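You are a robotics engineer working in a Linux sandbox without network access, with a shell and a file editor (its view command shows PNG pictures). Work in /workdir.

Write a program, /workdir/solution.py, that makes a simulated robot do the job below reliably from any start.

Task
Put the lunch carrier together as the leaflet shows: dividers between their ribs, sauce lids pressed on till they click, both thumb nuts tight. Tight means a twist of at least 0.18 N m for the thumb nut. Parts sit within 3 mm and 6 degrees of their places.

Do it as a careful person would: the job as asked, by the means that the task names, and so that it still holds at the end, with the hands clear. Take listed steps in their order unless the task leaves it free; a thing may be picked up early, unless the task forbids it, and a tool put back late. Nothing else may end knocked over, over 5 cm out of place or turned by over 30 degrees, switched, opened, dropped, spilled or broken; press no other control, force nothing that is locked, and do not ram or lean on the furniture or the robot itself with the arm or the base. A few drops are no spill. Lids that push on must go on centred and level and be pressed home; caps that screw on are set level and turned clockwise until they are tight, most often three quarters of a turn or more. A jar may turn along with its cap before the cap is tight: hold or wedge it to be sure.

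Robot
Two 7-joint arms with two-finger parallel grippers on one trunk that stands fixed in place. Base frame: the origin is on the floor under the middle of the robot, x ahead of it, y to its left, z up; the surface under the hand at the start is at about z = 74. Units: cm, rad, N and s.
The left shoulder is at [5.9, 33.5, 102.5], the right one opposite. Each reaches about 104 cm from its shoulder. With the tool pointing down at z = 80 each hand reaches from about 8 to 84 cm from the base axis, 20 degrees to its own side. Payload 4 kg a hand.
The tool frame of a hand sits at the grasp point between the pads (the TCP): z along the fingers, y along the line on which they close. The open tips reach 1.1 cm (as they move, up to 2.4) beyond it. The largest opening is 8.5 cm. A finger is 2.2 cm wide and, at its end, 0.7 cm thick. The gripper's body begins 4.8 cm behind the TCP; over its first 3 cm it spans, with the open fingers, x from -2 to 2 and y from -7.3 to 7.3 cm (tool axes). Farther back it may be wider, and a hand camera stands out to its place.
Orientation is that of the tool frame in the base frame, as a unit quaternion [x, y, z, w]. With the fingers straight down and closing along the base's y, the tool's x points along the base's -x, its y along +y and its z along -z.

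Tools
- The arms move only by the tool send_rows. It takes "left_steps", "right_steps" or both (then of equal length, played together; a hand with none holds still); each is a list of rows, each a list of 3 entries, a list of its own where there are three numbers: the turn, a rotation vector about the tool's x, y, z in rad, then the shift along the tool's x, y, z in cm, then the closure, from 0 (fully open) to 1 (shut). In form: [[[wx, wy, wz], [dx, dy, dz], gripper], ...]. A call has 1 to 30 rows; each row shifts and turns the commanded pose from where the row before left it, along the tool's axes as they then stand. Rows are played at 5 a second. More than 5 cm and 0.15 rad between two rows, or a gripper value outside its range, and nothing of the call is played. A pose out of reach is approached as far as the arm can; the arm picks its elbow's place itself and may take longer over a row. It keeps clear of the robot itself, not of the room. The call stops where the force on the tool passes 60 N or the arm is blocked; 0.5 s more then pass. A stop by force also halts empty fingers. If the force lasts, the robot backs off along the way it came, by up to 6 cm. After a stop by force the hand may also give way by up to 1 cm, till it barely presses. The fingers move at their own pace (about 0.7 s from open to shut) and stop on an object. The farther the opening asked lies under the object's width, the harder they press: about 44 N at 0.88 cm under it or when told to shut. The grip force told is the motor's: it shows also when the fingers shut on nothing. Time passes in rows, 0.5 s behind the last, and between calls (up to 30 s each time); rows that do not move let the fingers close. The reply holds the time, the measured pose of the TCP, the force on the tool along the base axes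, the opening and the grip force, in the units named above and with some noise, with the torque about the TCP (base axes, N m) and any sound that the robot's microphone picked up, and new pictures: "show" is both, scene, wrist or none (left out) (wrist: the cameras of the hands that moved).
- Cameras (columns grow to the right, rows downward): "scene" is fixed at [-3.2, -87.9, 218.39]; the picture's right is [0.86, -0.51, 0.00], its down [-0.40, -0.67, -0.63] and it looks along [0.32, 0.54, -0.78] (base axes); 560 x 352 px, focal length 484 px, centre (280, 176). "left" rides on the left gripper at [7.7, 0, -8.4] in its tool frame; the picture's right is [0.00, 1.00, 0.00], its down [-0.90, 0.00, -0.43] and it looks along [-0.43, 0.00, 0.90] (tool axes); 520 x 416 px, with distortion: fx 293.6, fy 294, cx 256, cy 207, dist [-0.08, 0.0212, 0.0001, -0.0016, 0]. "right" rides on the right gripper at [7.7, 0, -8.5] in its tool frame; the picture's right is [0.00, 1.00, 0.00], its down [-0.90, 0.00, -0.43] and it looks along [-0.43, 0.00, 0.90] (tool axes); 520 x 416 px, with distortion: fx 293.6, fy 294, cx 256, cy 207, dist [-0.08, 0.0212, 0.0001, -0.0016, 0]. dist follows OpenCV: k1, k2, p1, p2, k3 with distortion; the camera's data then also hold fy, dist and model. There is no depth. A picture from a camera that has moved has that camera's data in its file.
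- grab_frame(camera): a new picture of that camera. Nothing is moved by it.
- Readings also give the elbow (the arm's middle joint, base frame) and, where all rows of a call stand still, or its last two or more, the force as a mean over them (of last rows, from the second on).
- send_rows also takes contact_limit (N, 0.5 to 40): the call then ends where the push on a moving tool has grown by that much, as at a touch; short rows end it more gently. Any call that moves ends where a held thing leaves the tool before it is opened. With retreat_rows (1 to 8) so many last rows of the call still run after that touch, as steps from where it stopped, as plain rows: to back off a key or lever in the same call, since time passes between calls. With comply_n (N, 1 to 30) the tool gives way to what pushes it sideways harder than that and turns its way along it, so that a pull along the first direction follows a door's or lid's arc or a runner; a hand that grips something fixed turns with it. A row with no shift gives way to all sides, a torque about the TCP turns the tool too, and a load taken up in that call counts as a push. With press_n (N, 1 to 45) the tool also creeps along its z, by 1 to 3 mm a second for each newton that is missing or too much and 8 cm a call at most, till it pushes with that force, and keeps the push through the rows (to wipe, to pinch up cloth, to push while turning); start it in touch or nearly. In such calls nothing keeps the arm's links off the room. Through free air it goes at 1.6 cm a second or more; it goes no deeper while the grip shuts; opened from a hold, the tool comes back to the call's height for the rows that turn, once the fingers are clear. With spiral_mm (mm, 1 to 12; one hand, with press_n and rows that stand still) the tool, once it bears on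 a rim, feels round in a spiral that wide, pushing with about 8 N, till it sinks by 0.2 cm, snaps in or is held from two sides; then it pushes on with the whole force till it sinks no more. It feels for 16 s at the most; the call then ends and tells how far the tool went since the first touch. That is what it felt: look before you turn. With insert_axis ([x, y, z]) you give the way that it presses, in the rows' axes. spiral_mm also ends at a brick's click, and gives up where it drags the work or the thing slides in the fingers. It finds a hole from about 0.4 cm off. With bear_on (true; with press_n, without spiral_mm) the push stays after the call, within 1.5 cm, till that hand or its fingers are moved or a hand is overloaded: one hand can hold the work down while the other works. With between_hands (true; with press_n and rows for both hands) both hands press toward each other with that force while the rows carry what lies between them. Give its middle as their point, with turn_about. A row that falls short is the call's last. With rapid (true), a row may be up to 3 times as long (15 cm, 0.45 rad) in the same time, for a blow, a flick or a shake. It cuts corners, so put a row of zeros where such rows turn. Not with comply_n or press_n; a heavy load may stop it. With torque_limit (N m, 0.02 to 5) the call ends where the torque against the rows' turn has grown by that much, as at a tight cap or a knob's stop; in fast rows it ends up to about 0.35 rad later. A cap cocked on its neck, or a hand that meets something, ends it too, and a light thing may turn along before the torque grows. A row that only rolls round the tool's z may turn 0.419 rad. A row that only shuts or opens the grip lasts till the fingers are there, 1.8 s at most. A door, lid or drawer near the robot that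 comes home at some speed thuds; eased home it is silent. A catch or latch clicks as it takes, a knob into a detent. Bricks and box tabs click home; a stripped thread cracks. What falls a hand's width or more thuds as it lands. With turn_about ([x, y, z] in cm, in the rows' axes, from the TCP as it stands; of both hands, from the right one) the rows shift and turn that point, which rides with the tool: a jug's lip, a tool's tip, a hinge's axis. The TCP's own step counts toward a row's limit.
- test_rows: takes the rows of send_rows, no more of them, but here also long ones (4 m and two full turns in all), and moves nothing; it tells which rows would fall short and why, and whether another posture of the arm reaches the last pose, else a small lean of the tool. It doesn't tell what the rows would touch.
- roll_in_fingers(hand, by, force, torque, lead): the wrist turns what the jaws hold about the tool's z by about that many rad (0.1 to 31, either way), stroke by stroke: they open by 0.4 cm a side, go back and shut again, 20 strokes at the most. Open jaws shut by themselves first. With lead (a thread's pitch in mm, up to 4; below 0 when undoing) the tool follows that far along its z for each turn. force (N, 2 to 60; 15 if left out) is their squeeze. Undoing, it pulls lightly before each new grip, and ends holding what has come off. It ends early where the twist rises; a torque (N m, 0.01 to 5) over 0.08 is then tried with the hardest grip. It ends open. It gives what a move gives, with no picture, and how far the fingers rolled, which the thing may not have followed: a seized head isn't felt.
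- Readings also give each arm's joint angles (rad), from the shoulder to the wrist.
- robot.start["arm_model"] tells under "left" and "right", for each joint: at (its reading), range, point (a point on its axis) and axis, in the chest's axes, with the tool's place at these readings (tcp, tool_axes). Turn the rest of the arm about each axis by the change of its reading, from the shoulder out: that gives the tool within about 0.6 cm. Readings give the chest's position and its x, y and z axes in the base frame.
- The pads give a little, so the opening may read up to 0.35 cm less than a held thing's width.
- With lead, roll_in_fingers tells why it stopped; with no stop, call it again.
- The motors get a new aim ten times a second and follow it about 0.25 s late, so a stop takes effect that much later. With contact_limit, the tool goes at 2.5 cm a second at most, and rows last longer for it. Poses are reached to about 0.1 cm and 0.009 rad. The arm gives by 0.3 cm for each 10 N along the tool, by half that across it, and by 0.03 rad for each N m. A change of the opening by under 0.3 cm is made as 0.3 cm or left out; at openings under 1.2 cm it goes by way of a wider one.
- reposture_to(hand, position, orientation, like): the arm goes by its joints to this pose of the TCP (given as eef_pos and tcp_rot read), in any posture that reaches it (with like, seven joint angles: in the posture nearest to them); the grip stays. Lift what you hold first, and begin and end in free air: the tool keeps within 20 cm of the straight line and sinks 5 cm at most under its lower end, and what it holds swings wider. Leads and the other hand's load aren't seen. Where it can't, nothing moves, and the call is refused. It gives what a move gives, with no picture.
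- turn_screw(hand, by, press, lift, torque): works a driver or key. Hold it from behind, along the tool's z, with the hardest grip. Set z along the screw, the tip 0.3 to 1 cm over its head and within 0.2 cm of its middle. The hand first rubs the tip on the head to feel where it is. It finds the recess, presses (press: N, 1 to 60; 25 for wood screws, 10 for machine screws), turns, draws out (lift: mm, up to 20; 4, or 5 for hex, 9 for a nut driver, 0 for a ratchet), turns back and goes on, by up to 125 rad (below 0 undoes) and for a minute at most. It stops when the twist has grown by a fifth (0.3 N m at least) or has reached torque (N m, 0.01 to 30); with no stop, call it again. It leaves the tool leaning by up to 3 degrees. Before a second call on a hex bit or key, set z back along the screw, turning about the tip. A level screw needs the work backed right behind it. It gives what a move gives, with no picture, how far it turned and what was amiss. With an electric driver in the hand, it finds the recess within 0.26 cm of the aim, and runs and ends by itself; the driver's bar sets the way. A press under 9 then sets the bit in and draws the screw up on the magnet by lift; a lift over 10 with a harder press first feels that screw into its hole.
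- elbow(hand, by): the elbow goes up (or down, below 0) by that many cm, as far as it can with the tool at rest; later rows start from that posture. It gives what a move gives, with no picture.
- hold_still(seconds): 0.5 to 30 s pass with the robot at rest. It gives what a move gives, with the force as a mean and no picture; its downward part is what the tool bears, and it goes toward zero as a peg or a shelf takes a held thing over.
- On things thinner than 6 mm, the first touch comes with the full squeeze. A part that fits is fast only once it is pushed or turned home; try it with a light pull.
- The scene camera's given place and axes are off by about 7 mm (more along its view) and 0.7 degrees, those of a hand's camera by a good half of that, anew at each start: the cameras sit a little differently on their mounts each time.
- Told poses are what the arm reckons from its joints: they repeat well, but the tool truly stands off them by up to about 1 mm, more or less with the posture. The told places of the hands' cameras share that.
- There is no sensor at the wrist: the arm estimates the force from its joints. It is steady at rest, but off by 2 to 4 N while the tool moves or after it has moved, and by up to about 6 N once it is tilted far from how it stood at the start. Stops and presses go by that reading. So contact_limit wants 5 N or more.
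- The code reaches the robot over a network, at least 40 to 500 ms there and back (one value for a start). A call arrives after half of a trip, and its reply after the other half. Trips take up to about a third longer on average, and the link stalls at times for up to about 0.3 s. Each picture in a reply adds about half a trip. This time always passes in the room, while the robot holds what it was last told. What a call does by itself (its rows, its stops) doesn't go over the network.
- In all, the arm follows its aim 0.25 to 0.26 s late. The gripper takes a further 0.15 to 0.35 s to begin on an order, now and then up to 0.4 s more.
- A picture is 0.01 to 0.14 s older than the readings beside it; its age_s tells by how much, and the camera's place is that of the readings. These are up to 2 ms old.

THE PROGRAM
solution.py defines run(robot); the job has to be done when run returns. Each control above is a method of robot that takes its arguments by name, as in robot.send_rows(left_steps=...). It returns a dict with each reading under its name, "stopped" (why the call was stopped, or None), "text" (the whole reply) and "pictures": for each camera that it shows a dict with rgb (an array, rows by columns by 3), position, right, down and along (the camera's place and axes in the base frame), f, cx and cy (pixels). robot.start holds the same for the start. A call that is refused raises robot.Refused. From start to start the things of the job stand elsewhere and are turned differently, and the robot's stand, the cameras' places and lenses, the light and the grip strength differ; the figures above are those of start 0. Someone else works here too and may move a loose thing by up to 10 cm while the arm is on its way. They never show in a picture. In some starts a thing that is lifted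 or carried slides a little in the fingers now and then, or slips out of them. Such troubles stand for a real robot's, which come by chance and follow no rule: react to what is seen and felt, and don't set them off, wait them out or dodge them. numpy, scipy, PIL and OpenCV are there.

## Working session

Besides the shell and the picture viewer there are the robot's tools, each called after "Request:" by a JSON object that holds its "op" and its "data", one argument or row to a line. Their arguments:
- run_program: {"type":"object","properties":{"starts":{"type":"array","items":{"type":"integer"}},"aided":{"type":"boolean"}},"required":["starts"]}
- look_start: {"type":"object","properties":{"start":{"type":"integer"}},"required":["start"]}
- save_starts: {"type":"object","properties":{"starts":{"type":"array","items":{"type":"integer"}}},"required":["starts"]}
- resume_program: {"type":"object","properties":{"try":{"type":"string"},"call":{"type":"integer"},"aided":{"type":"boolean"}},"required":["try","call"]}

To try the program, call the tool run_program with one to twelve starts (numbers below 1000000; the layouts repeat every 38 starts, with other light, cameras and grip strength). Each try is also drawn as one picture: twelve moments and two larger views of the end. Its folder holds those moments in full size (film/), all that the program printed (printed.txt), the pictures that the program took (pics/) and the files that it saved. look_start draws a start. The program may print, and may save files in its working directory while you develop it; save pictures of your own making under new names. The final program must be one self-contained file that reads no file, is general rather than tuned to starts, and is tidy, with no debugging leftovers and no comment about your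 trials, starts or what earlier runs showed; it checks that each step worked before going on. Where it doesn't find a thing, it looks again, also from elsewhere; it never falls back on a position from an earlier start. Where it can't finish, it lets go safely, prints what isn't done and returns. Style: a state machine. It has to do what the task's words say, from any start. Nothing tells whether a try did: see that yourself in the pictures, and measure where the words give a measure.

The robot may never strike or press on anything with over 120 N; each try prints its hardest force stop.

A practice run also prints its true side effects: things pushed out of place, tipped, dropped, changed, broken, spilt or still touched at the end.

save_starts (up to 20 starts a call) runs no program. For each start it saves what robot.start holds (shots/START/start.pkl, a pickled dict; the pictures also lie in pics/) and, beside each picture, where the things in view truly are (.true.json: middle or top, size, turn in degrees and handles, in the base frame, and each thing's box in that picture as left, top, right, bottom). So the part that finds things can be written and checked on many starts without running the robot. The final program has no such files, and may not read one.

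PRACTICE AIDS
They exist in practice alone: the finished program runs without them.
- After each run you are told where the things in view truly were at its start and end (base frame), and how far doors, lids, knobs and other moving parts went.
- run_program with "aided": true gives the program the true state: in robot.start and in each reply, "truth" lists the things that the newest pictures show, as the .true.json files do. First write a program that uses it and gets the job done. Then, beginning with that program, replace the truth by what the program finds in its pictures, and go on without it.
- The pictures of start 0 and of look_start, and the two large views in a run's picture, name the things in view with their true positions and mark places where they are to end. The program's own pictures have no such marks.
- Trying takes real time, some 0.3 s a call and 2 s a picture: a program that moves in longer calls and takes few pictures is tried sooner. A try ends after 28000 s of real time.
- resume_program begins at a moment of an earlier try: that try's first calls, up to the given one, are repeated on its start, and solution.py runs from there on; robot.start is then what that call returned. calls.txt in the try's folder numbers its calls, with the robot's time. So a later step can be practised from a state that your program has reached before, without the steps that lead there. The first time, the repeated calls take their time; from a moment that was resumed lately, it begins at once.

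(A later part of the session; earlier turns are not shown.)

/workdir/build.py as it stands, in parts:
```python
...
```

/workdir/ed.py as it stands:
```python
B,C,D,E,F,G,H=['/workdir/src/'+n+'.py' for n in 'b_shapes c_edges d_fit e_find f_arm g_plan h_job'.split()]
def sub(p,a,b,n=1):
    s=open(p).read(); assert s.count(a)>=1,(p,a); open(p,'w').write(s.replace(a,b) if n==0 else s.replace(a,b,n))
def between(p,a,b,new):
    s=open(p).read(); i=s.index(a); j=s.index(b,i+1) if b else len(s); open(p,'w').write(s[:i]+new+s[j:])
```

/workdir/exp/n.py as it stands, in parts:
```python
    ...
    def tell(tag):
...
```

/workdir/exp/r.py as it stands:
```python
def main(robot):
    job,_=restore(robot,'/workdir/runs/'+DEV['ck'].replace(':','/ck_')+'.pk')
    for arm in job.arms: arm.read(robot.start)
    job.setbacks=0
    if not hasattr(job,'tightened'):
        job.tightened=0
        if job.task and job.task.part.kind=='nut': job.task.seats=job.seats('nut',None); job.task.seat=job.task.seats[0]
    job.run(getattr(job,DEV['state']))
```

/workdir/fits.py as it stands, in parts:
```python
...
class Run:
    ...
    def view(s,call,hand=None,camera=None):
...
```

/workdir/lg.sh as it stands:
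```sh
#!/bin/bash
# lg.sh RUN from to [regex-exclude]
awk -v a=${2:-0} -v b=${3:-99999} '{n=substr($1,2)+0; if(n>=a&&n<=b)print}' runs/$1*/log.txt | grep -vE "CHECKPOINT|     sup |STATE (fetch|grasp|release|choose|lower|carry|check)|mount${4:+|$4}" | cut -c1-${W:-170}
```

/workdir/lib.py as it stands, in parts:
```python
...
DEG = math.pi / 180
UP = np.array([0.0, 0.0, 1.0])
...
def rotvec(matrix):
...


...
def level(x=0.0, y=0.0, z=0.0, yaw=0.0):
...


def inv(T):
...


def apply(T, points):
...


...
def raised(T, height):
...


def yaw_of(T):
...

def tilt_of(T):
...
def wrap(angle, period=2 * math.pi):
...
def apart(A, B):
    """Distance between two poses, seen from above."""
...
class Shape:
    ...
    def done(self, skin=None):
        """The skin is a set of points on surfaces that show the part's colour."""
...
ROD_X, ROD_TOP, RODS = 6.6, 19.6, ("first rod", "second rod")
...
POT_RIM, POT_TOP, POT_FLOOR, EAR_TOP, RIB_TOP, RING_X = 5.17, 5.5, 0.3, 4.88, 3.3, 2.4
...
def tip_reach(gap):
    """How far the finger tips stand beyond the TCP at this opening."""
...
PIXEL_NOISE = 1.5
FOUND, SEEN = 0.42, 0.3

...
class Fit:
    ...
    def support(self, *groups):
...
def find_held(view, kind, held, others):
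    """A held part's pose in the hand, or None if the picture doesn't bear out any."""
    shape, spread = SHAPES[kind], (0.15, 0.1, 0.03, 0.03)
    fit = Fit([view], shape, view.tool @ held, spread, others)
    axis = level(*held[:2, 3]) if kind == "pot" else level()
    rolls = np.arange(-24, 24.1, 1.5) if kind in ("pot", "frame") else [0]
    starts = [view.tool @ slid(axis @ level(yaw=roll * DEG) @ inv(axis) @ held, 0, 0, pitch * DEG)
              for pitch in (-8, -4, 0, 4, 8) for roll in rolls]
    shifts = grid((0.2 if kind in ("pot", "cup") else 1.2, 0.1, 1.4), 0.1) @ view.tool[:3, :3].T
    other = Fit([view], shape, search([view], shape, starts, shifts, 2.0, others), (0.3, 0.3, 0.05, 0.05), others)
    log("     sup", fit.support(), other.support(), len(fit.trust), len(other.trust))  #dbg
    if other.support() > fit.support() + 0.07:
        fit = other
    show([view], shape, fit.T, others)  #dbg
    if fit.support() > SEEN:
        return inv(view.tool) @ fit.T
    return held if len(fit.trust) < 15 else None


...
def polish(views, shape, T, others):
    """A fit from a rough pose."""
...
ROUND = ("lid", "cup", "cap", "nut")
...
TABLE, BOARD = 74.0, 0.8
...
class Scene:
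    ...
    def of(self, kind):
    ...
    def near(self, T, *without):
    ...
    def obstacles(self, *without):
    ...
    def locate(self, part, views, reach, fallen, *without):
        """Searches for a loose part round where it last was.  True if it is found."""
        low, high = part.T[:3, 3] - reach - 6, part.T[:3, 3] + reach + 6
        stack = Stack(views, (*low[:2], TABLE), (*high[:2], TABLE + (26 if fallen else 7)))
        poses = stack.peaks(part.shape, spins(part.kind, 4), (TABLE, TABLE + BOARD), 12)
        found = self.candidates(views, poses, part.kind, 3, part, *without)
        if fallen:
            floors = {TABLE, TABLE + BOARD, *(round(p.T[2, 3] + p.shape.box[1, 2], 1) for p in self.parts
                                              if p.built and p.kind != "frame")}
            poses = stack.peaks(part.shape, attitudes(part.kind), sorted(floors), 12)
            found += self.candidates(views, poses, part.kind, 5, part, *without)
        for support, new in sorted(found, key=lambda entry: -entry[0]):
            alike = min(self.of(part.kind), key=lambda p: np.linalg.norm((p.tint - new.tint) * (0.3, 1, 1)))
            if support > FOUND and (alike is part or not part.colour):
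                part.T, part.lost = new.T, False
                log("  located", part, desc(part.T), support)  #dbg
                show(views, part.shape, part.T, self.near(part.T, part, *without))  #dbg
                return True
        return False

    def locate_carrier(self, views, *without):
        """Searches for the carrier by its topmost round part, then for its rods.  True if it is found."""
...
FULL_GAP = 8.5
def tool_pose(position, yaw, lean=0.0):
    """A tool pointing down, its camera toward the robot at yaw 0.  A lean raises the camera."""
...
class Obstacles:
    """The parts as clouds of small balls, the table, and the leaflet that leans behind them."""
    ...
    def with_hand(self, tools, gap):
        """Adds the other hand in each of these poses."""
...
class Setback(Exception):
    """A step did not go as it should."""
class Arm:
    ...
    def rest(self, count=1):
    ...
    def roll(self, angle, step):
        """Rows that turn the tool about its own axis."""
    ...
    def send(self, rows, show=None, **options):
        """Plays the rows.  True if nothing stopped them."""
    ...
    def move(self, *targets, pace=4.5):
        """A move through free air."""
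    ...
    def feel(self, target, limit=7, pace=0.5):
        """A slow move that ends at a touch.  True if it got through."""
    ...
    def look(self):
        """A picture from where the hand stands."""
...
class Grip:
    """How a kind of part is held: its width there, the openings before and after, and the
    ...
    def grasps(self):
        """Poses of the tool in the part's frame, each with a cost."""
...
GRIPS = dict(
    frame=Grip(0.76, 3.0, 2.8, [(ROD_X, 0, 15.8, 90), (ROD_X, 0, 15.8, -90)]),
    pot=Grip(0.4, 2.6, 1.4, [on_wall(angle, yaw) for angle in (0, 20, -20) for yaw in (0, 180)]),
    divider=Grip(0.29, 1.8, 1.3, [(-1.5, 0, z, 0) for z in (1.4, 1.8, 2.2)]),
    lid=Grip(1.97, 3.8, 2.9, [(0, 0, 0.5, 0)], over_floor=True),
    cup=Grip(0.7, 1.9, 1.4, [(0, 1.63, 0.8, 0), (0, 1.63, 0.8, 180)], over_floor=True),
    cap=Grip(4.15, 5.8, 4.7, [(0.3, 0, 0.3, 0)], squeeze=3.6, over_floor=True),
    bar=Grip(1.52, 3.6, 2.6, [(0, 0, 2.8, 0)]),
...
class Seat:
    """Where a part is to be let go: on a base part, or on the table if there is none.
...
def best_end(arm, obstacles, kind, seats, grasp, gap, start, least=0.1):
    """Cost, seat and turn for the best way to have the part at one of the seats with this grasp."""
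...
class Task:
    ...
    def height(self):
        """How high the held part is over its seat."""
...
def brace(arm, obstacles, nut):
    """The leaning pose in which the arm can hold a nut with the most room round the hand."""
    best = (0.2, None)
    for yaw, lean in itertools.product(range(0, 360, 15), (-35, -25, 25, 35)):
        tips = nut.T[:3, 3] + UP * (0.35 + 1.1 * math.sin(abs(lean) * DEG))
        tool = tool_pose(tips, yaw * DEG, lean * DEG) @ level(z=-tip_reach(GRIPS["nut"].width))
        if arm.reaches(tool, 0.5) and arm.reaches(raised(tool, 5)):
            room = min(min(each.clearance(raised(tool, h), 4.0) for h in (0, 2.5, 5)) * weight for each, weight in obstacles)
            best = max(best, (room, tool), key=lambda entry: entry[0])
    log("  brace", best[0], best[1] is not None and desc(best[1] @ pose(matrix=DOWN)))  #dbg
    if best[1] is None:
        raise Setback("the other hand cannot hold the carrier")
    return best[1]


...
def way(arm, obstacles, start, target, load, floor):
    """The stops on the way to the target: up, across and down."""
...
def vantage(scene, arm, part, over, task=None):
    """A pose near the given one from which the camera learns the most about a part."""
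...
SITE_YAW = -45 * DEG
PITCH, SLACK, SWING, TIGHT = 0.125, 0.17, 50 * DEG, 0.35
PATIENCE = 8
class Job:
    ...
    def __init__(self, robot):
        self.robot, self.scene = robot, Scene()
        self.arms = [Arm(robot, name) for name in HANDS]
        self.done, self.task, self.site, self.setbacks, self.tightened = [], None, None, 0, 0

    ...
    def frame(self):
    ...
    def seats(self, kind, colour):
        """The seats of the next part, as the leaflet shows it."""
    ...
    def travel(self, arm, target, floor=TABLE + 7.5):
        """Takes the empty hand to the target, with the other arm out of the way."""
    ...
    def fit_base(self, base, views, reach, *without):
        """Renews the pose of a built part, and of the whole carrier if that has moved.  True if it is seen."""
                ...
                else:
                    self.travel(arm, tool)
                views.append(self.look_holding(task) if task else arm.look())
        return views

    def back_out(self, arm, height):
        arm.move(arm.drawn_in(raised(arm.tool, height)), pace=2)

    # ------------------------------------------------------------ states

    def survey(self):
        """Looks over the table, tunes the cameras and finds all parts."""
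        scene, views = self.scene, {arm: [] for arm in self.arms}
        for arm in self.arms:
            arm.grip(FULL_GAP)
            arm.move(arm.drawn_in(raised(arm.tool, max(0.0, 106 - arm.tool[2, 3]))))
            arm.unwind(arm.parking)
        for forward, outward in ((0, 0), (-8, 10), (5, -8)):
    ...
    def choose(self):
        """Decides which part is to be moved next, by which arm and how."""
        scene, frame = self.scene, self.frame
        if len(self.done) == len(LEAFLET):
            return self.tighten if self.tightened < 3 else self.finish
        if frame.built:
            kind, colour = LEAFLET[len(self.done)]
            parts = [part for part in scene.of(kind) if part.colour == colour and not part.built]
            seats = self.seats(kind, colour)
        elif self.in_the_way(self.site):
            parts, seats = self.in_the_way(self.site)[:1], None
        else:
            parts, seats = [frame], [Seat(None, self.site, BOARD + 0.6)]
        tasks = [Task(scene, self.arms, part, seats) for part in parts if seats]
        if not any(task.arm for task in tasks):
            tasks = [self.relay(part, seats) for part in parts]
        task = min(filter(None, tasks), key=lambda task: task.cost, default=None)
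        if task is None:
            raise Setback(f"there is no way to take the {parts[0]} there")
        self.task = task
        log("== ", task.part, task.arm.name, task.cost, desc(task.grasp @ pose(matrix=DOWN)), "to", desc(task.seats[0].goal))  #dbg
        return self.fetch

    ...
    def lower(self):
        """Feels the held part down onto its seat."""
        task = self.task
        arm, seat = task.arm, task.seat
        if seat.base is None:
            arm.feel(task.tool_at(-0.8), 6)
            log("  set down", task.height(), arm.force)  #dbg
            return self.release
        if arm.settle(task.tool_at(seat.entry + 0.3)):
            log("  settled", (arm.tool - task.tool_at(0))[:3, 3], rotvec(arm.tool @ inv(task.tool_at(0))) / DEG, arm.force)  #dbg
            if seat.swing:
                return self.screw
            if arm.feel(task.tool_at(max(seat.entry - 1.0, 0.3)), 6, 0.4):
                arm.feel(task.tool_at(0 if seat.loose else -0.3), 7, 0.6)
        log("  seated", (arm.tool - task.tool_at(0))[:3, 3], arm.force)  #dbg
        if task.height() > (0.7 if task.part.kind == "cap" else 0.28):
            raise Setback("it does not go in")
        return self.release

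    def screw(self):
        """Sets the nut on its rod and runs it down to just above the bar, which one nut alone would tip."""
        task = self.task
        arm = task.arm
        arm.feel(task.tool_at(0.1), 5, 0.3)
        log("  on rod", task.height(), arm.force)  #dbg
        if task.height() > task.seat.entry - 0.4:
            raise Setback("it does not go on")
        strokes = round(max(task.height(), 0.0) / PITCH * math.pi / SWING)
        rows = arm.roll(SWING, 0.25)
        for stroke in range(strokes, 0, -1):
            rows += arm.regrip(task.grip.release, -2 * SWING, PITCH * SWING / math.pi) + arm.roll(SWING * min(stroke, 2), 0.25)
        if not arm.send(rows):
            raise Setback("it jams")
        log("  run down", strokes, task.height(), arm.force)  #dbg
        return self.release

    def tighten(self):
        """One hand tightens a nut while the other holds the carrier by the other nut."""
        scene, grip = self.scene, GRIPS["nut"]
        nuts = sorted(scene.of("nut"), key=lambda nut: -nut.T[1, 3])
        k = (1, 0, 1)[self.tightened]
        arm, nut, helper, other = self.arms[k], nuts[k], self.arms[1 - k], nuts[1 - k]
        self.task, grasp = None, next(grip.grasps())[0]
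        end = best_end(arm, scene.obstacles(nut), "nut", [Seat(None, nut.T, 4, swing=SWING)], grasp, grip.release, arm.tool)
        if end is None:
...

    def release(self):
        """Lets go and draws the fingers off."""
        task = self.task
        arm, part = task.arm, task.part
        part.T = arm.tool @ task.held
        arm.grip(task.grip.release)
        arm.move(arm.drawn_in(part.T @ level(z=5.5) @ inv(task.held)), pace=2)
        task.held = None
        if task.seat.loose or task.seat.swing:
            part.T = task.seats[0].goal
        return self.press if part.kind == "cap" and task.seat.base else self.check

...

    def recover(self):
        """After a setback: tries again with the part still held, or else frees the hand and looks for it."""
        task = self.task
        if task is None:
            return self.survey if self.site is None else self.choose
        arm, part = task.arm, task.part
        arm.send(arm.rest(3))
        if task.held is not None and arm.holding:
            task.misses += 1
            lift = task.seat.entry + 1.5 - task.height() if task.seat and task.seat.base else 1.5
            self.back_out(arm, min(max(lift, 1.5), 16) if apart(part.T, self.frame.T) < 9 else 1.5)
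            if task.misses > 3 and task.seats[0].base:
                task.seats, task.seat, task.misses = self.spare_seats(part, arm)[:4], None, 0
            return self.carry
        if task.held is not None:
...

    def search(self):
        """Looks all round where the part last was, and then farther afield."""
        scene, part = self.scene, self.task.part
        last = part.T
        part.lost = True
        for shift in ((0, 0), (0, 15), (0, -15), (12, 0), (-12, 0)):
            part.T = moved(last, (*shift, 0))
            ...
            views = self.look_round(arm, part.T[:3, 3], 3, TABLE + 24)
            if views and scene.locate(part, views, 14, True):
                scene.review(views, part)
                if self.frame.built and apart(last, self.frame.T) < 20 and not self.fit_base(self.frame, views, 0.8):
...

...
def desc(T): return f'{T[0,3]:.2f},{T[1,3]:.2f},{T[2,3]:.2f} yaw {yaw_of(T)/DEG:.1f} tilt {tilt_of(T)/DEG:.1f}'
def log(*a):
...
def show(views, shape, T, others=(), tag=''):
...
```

```bash
cd /workdir && python - <<'E'
from ed import *
sub(D,'''    if other.support() > fit.support() + 0.07:
        fit = other
    show([view], shape, fit.T, others)  #dbg
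    if fit.support() > SEEN:
        return inv(view.tool) @ fit.T
    return held if len(fit.trust) < 15 else None
''','''    if other.support() > max(fit.support() + 0.07, CLEAR):
        fit = other
    show([view], shape, fit.T, others)  #dbg
    if fit.support() > CLEAR:
        return inv(view.tool) @ fit.T
    return held if len(fit.trust) < 15 or fit.support() > FAINT else None
''')
sub(D,"FOUND, SEEN = 0.42, 0.3","FOUND, CLEAR, SEEN, FAINT = 0.42, 0.38, 0.3, 0.19")
sub(G,"cap=Grip(4.15, 5.8, 4.7, [(0.3, 0, 0.3, 0)]","cap=Grip(4.15, 5.8, 4.7, [(0.3, 0, 0.3, 0), (-0.3, 0, 0.3, 0)]")
sub(G,'''        tips = nut.T[:3, 3] + UP * (0.35 + 1.1 * math.sin(abs(lean) * DEG))
        tool = tool_pose(tips, yaw * DEG, lean * DEG) @ level(z=-tip_reach(GRIPS["nut"].width))
''','''        tool = tool_pose(nut.T[:3, 3] + UP, yaw * DEG, lean * DEG) @ level(z=1.1 - tip_reach(GRIPS["nut"].width))
''')
between(H,"    def tighten(self):","    def release(self):",'''    def steady(self):
        """One hand takes hold of a nut, and the other holds the carrier by the other nut."""
        scene, grip = self.scene, GRIPS["nut"]
        nuts = sorted(scene.of("nut"), key=lambda nut: -nut.T[1, 3])
        (helper, other), (arm, nut) = list(zip(self.arms, nuts))[::-1 if self.tightened % 2 else 1]
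        self.task, self.turning, grasp = None, arm, next(grip.grasps())[0]
        end = best_end(arm, scene.obstacles(nut), "nut", [Seat(None, nut.T, 4, swing=SWING)], grasp, grip.release, arm.tool)
        if end is None:
            raise Setback("the nut cannot be reached")
        grasp = end[2] @ grasp
        arm.asked = FULL_GAP
        views = []
        for tool in (vantage(scene, arm, self.frame, raised(nut.T @ grasp, 6)), raised(nut.T @ grasp, 6)):
            self.travel(arm, tool)
            views.append(arm.look())
        if not self.fit_base(self.frame, views, 0.6):
            scene.locate_carrier(views)
            raise Setback("the carrier has moved")
        for each in nuts:
            x = math.copysign(ROD_X, apply(inv(self.frame.T), each.T[:3, 3])[0])
            each.T[:2, 3] = apply(self.frame.T, (x, 0, ROD_TOP - 1))[:2]
        sweep = [nut.T @ level(z=z, yaw=angle * SWING) @ grasp for z in (0, 3, 6) for angle in (-1, -0.5, 0, 0.5, 1)]
        hold = brace(helper, [(scene.obstacles(other), 5), (Obstacles([], scene.back).with_hand(sweep, grip.release), 1)], other)
        helper.asked = grip.opening
        helper.move(*way(helper, scene.obstacles(), helper.tool, raised(hold, 4), None, TABLE + 7.5))
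        for hand, tool in ((helper, hold), (arm, nut.T @ grasp)):
            hand.asked = grip.opening
            hand.move(raised(tool, 2.5), pace=2)
            if not hand.feel(tool, 8) and np.linalg.norm((hand.tool - tool)[:3, 3]) > 0.35:
                raise Setback("the fingers met something")
        for hand in (helper, arm):
            hand.grip(0.0)
            log("  on nut", hand.name, hand.gap, hand.force)  #dbg
            if abs(hand.gap - grip.width) > 0.35:
                raise Setback("the fingers did not close on the nut")
        return self.tighten

    def tighten(self):
        """Turns the nut stroke by stroke till it resists, and then on in small steps till the twist is enough."""
        arm, opening, wound, resists = self.turning, GRIPS["nut"].release, 0.0, False
        for _ in range(16):
            arm.asked = opening
            arm.send(arm.rest() + arm.roll(-SWING - wound - 0.1, 0.33) + arm.roll(0.1, 0.1) + arm.rest(2))
            start, idle = arm.tool, arm.torque[2]
            arm.grip(0.0)
            if resists:
                for _ in range(6):
                    arm.send(arm.roll(0.11, 0.11) + arm.rest(2))
                    log("  twist", arm.torque[2] - idle, arm.heard)  #dbg
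                    if arm.torque[2] - idle > TIGHT:
                        self.free_hands()
                        self.tightened, self.setbacks = self.tightened + 1, 0
                        return self.choose
            resists = not resists and not arm.send(arm.roll(2 * SWING, 0.1), torque_limit=TIGHT)
            wound = rotvec(inv(start) @ arm.tool)[2] - SWING
            log("  stroke", (wound + SWING) / DEG, idle, arm.torque, arm.force, arm.gap, arm.heard, resists)  #dbg
        raise Setback("the nut does not come tight")

''')
sub(H,"return self.tighten if self.tightened < 3 else self.finish","return self.steady if self.tightened < 3 else self.finish")
sub(H,"self.done, self.task, self.site, self.setbacks, self.tightened = [], None, None, 0, 0","self.done, self.task, self.site, self.turning = [], None, None, None\n        self.setbacks, self.tightened = 0, 0")
sub(H,'''    # ------------------------------------------------------------ states
''','''    def free_hands(self):
        """Opens the hands that are at the nuts and lifts them off."""
        for arm in sorted(self.arms, key=lambda arm: arm is not self.turning):
            if apart(arm.tool, self.frame.T) < 10 and arm.tool[2, 3] < TABLE + ROD_TOP + 5:
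                arm.grip(GRIPS["nut"].opening)
                self.back_out(arm, 6)

    # ------------------------------------------------------------ states
''')
sub(H,'''        if task is None:
            return self.survey if self.site is None else self.choose
''','''        if self.site is None:
            return self.survey
        if task is None:
            self.free_hands()
            return self.choose
''')
sub(H,"SWING, TIGHT = 0.125, 0.17, 50 * DEG, 0.35","SWING, TIGHT = 0.125, 0.17, 50 * DEG, 0.3")
E
sed -i 's/job.setbacks=0/job.setbacks=0; job.turning=getattr(job,"turning",None)/' exp/r.py; python build.py dev script=r ck=021_start7:520 state=choose
```

```text
(no output)
```

Request:
{"op": "resume_program", "data": {
  "try": "021_start7",
  "call": 520,
  "aided": true
}}

```text
start 7: the program ran to its end; ended at 1493 s after 127 calls; force stops 0; side effects: none; picture: runs/023_start7/film.png
truly, at the start (base frame, cm): lunch carrier frame middle [71.3, 16.3, 83.8], turned -172.0 degrees; blue enamel pot middle [75.8, 34.8, 77.5], turned -44.0 degrees; steel pot lid middle [80.2, -7.9, 75.6], turned -92.0 degrees; pot divider middle [69.3, -22.1, 76.5], turned -92.0 degrees; white enamel pot middle [56.0, 52.1, 77.5], turned 78.0 degrees; steel pot lid middle [79.8, -22.4, 75.6], turned -92.0 degrees; pot divider middle [63.8, -21.9, 76.5], turned -92.0 degrees; red enamel pot middle [75.6, 49.5, 77.5], turned -44.0 degrees; steel pot lid middle [66.4, -7.5, 75.6], turned -92.0 degrees; yellow sauce cup middle [63.0, 38.1, 76.1], turned -89.0 degrees; orange sauce cup middle [57.8, 12.3, 75.3], turned -35.0 degrees; handle bar middle [56.4, -8.7, 77.2], turned -92.0 degrees; yellow sauce lid middle [55.6, 30.7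, 75.4], turned -179.0 degrees; thumb nut middle [56.8, -21.2, 75.6], turned 178.0 degrees; orange sauce lid middle [55.5, 37.9, 75.4], turned -179.0 degrees; thumb nut middle [56.7, -27.0, 75.6], turned 178.0 degrees
truly, at the end (base frame, cm): lunch carrier frame middle [55.1, 8.5, 83.8], turned 129.0 degrees; blue enamel pot middle [55.1, 8.5, 77.2], turned -51.0 degrees; steel pot lid middle [55.0, 8.6, 90.9], turned -95.0 degrees; white enamel pot middle [55.0, 8.6, 83.0], turned 129.0 degrees; red enamel pot middle [55.0, 8.6, 88.7], turned -51.0 degrees; handle bar middle [55.0, 8.6, 94.1], turned -51.0 degrees; thumb nut middle [59.2, 3.4, 92.9], turned -28.0 degrees; thumb nut middle [50.9, 13.7, 92.9], turned -161.0 degrees; enamel pot board middle [67.4, 42.1, 74.4], turned -89.0 degrees
The lunch carrier is put together.
```

```bash
cd /workdir && W=200 ./lg.sh 023
```

```text
[520] STATE steady nut 1169.9
[524]   refit frame 54.87,7.93,73.93 yaw -47.7 tilt 0.2 moved [-0.05 -0.08 -0.01] sup 0.62 52 [0.05 0.06 0.15]
[524]   brace 2.86 50.05,13.53,94.38 yaw -60.0 tilt 35.0
[531]   on nut left 2.53 [ 0.2 -0.3 -0.5]
[532]   on nut right 2.55 [ 1.2 -0.6 -1.2]
[532] STATE tighten None 1197.9
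[535]   stroke 100.29 -0.04 [ 0.01  0.15 -0.04] [0.2 0.2 0.1] 2.53  False
[538]   stroke 100.24 0.07 [-0.12  0.06  0.09] [-2.1 -1.5  0.7] 2.39  False
[541]   stroke 100.11 -0.01 [-0.04  0.2  -0.04] [ 1.4 -1.1  0.5] 2.44  False
[544]   stroke 100.2 0.13 [0.15 0.33 0.11] [-0.9 -4.   0.1] 2.53  False
[547]   stroke 15.61 -0.1 [0.22 0.08 0.12] [ 0.1 -2.4  0.3] 2.6  True
[550]   twist -0.02 
[551]   twist -0.01 
[552]   twist 0.0 
[553]   twist 0.09 
[554]   twist 0.04 
[555]   twist 0.03 
[555]   stroke 37.53 0.06 [-0.11 -0.09  0.09] [-0.9 -0.3  0.4] 2.53  False
[558]   stroke 100.01 -0.01 [-0.13  0.51  0.04] [ 1.2 -3.5 -1. ] 2.55  False
[561]   stroke 99.97 0.04 [-0.11  0.31  0.05] [-0.8 -1.4  1.5] 2.44  False
[564]   stroke 52.69 -0.15 [-0.12  0.25  0.  ] [ 2.1 -1.1 -1.3] 2.39  True
[567]   twist -0.01 
[568]   twist -0.02 
[569]   twist 0.04 
[570]   twist 0.05 
[571]   twist 0.02 
[572]   twist -0.01 
[572]   stroke 37.78 0.01 [0.13 0.1  0.  ] [ 1.  -1.   1.4] 2.39  False
[575]   stroke 58.11 -0.04 [ 0.08  0.16 -0.08] [ 0.  -1.   0.3] 2.53  True
[578]   twist 0.22 
[579]   twist 0.69 
[583] STATE steady None 1321.4
[588]   refit frame 54.96,8.39,73.95 yaw -50.0 tilt 0.2 moved [0.09 0.46 0.02] sup 0.31 73 [0.05 0.06 0.15]
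[588]   brace 3.44 59.64,2.70,94.38 yaw 120.0 tilt 35.0
[595]   on nut right 2.6 [-0.1 -3.6  4.1]
[596]   on nut left 2.53 [0.7 0.9 0.5]
[596] STATE tighten None 1356.6
[599]   stroke 99.66 0.04 [ 0.04 -0.09  0.04] [ 0.9  2.5 -1.4] 2.55 snap False
[602]   stroke 100.0 0.05 [-0.03 -0.1   0.1 ] [-1.5 -0.2 -1.5] 2.6 snap False
[605]   stroke 99.88 0.04 [ 0.1  -0.09  0.07] [-1.1 -1.1 -1. ] 2.53 snap False
[608]   stroke 100.11 0.05 [ 0.17 -0.03  0.07] [-0.1 -0.6  0.7] 2.39 snap False
[611]   stroke 99.86 0.02 [ 0.17 -0.02  0.12] [-0.4 -1.  -0.9] 2.39 snap False
[614]   stroke 98.89 0.18 [-0.02 -0.14  0.18] [-0.7  0.5  0. ] 2.39 snap True
[617]   twist -0.02 snap
[618]   twist 0.55 snap
[622] STATE steady None 1433.5
[627]   refit frame 55.12,8.47,73.96 yaw -50.9 tilt 0.2 moved [0.16 0.09 0.01] sup 0.54 108 [0.04 0.04 0.13]
[627]   brace 2.43 50.61,14.00,94.50 yaw 135.0 tilt 25.0
[633]   on nut left 2.48 [-1.  -3.3 -0.4]
[634]   on nut right 2.53 [ 0.  -2.7  0.7]
[634] STATE tighten None 1462.4
[637]   stroke 10.9 -0.01 [ 0.02  0.17 -0.04] [ 1.4 -0.1 -1.5] 2.48  True
[640]   twist 0.26 
[641]   twist 0.47 
[645] STATE finish None 1481.9
[647] END real 1450.52 cpu 6.4
```

```bash
cd /workdir && python - <<'E'
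from ed import *
sub(H,'''        if task.height() > task.seat.entry - 0.4:
            raise Setback("it does not go on")
        strokes = round(max(task.height(), 0.0) / PITCH * math.pi / SWING)
        rows = arm.roll(SWING, 0.25)
''','''        if not 0.2 < task.height() < task.seat.entry - 0.35:
            raise Setback("it does not go on")
        strokes = round(FREE_THREAD / PITCH * math.pi / SWING)
        rows = arm.roll(SWING, 0.25)
''')
sub(H,"PITCH, SLACK, SWING, TIGHT = 0.125, 0.17, 50 * DEG, 0.3","PITCH, FREE_THREAD, SLACK, SWING, TIGHT = 0.125, 0.7, 0.06, 50 * DEG, 0.3")
sub(H,'''                for _ in range(6):
                    arm.send(arm.roll(0.11, 0.11) + arm.rest(2))
''','''                for step in (0.1, 0.06, 0.06, 0.06, 0.06, 0.08, 0.1, 0.1):
                    arm.send(arm.roll(step, step) + arm.rest(2))
''')
sub(H,"torque_limit=TIGHT)","torque_limit=TIGHT + 0.05)")
sub(H,"        self.task, self.turning, grasp = None, arm, next(grip.grasps())[0]","        self.task, self.turning, arm.heard, grasp = None, arm, \"\", next(grip.grasps())[0]")
sub(H,'''        scene, part = self.scene, self.task.part
        last = part.T
        part.lost = True
''','''        scene, part, seat = self.scene, self.task.part, self.task.seats[0]
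        last = part.T
        part.lost = True
''')
sub(H,'''            if views and scene.locate(part, views, 14, True):
''','''            if views and shift == (0, 0) and apart(last, seat.goal) < 3:
                fit = polish(views, part.shape, seat.goal, scene.near(last, part))
                log("  at seat?", desc(fit.T), fit.support())  #dbg
                if fit.support() > (SEEN if part.kind == "nut" else FOUND):
                    part.T, part.lost = fit.T, False
                    if self.sits(part, seat):
                        self.accept(part, seat)
                    return self.choose
            if views and scene.locate(part, views, 14, True):
''')
between(H,'''        if seat.base is None:
            turned = abs(''','''    def recover(self):''','''        if seat.base and seat.base.kind == "frame" and not self.fit_base(seat.base, views, 0.3):
            raise Setback("the rods are not to be seen")
        if self.sits(part, seat):
            self.accept(part, seat)
        elif seat.base:
            raise Setback("it does not sit in its place")
        return self.choose

''')
sub(H,'''    def free_hands(self):''','''    def sits(self, part, seat):
        """True if a part of the carrier is at the seat, as far as the pictures can tell."""
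        error = inv(seat.goal) @ part.T
        offset = apply(error, part.shape.box.mean(0)) - part.shape.box.mean(0)
        offset[0] *= part.kind != "divider"  # the ribs hide its ends, and the pot's wall leaves it no room that way
        turned = 0 if part.kind in ROUND else abs(wrap(yaw_of(error), math.pi))
        log("  rel", offset, "tilt", tilt_of(error) / DEG, "yaw", turned / DEG)  #dbg
        if seat.base is None:
            return part is self.frame and np.linalg.norm(offset) < 1.5 and turned < 10 * DEG and tilt_of(error) < 1.5 * DEG
        return np.linalg.norm(offset) < 0.4 and max(tilt_of(error), turned) < 6 * DEG

    def accept(self, part, seat):
        if part.kind in ROUND:
            part.T = level(*part.T[:3, 3], yaw_of(seat.goal))
        part.built, self.setbacks = True, 0
        if seat.base:
            self.done.append(part)

    def free_hands(self):''')
sub(E,'''            floors = {TABLE, TABLE + BOARD, *(round(p.T[2, 3] + p.shape.box[1, 2], 1) for p in self.parts
                                              if p.built and p.kind != "frame")}
''','''            top = max((p for p in self.parts if p.built and p.kind in ("pot", "lid")), key=lambda p: p.T[2, 3], default=None)
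            floors = {TABLE, TABLE + BOARD, *(top.T[2, 3] + (POT_FLOOR, top.shape.box[1, 2]) if top else ())}
''')
E
sed -i 's/top.T\[2, 3\] + (POT_FLOOR, top.shape.box\[1, 2\]) if top else ())/top.T[2, 3] + np.array([POT_FLOOR, top.shape.box[1, 2]]) if top else ())/' src/e_find.py; grep -n "floors = " src/e_find.py; python build.py dev; python -c "import solution"; python -m pyflakes lib.py 2>&1 | head
```

```text
271:            floors = {TABLE, TABLE + BOARD, *(top.T[2, 3] + np.array([POT_FLOOR, top.shape.box[1, 2]]) if top else ())}
python3.13: No module named pyflakes
```

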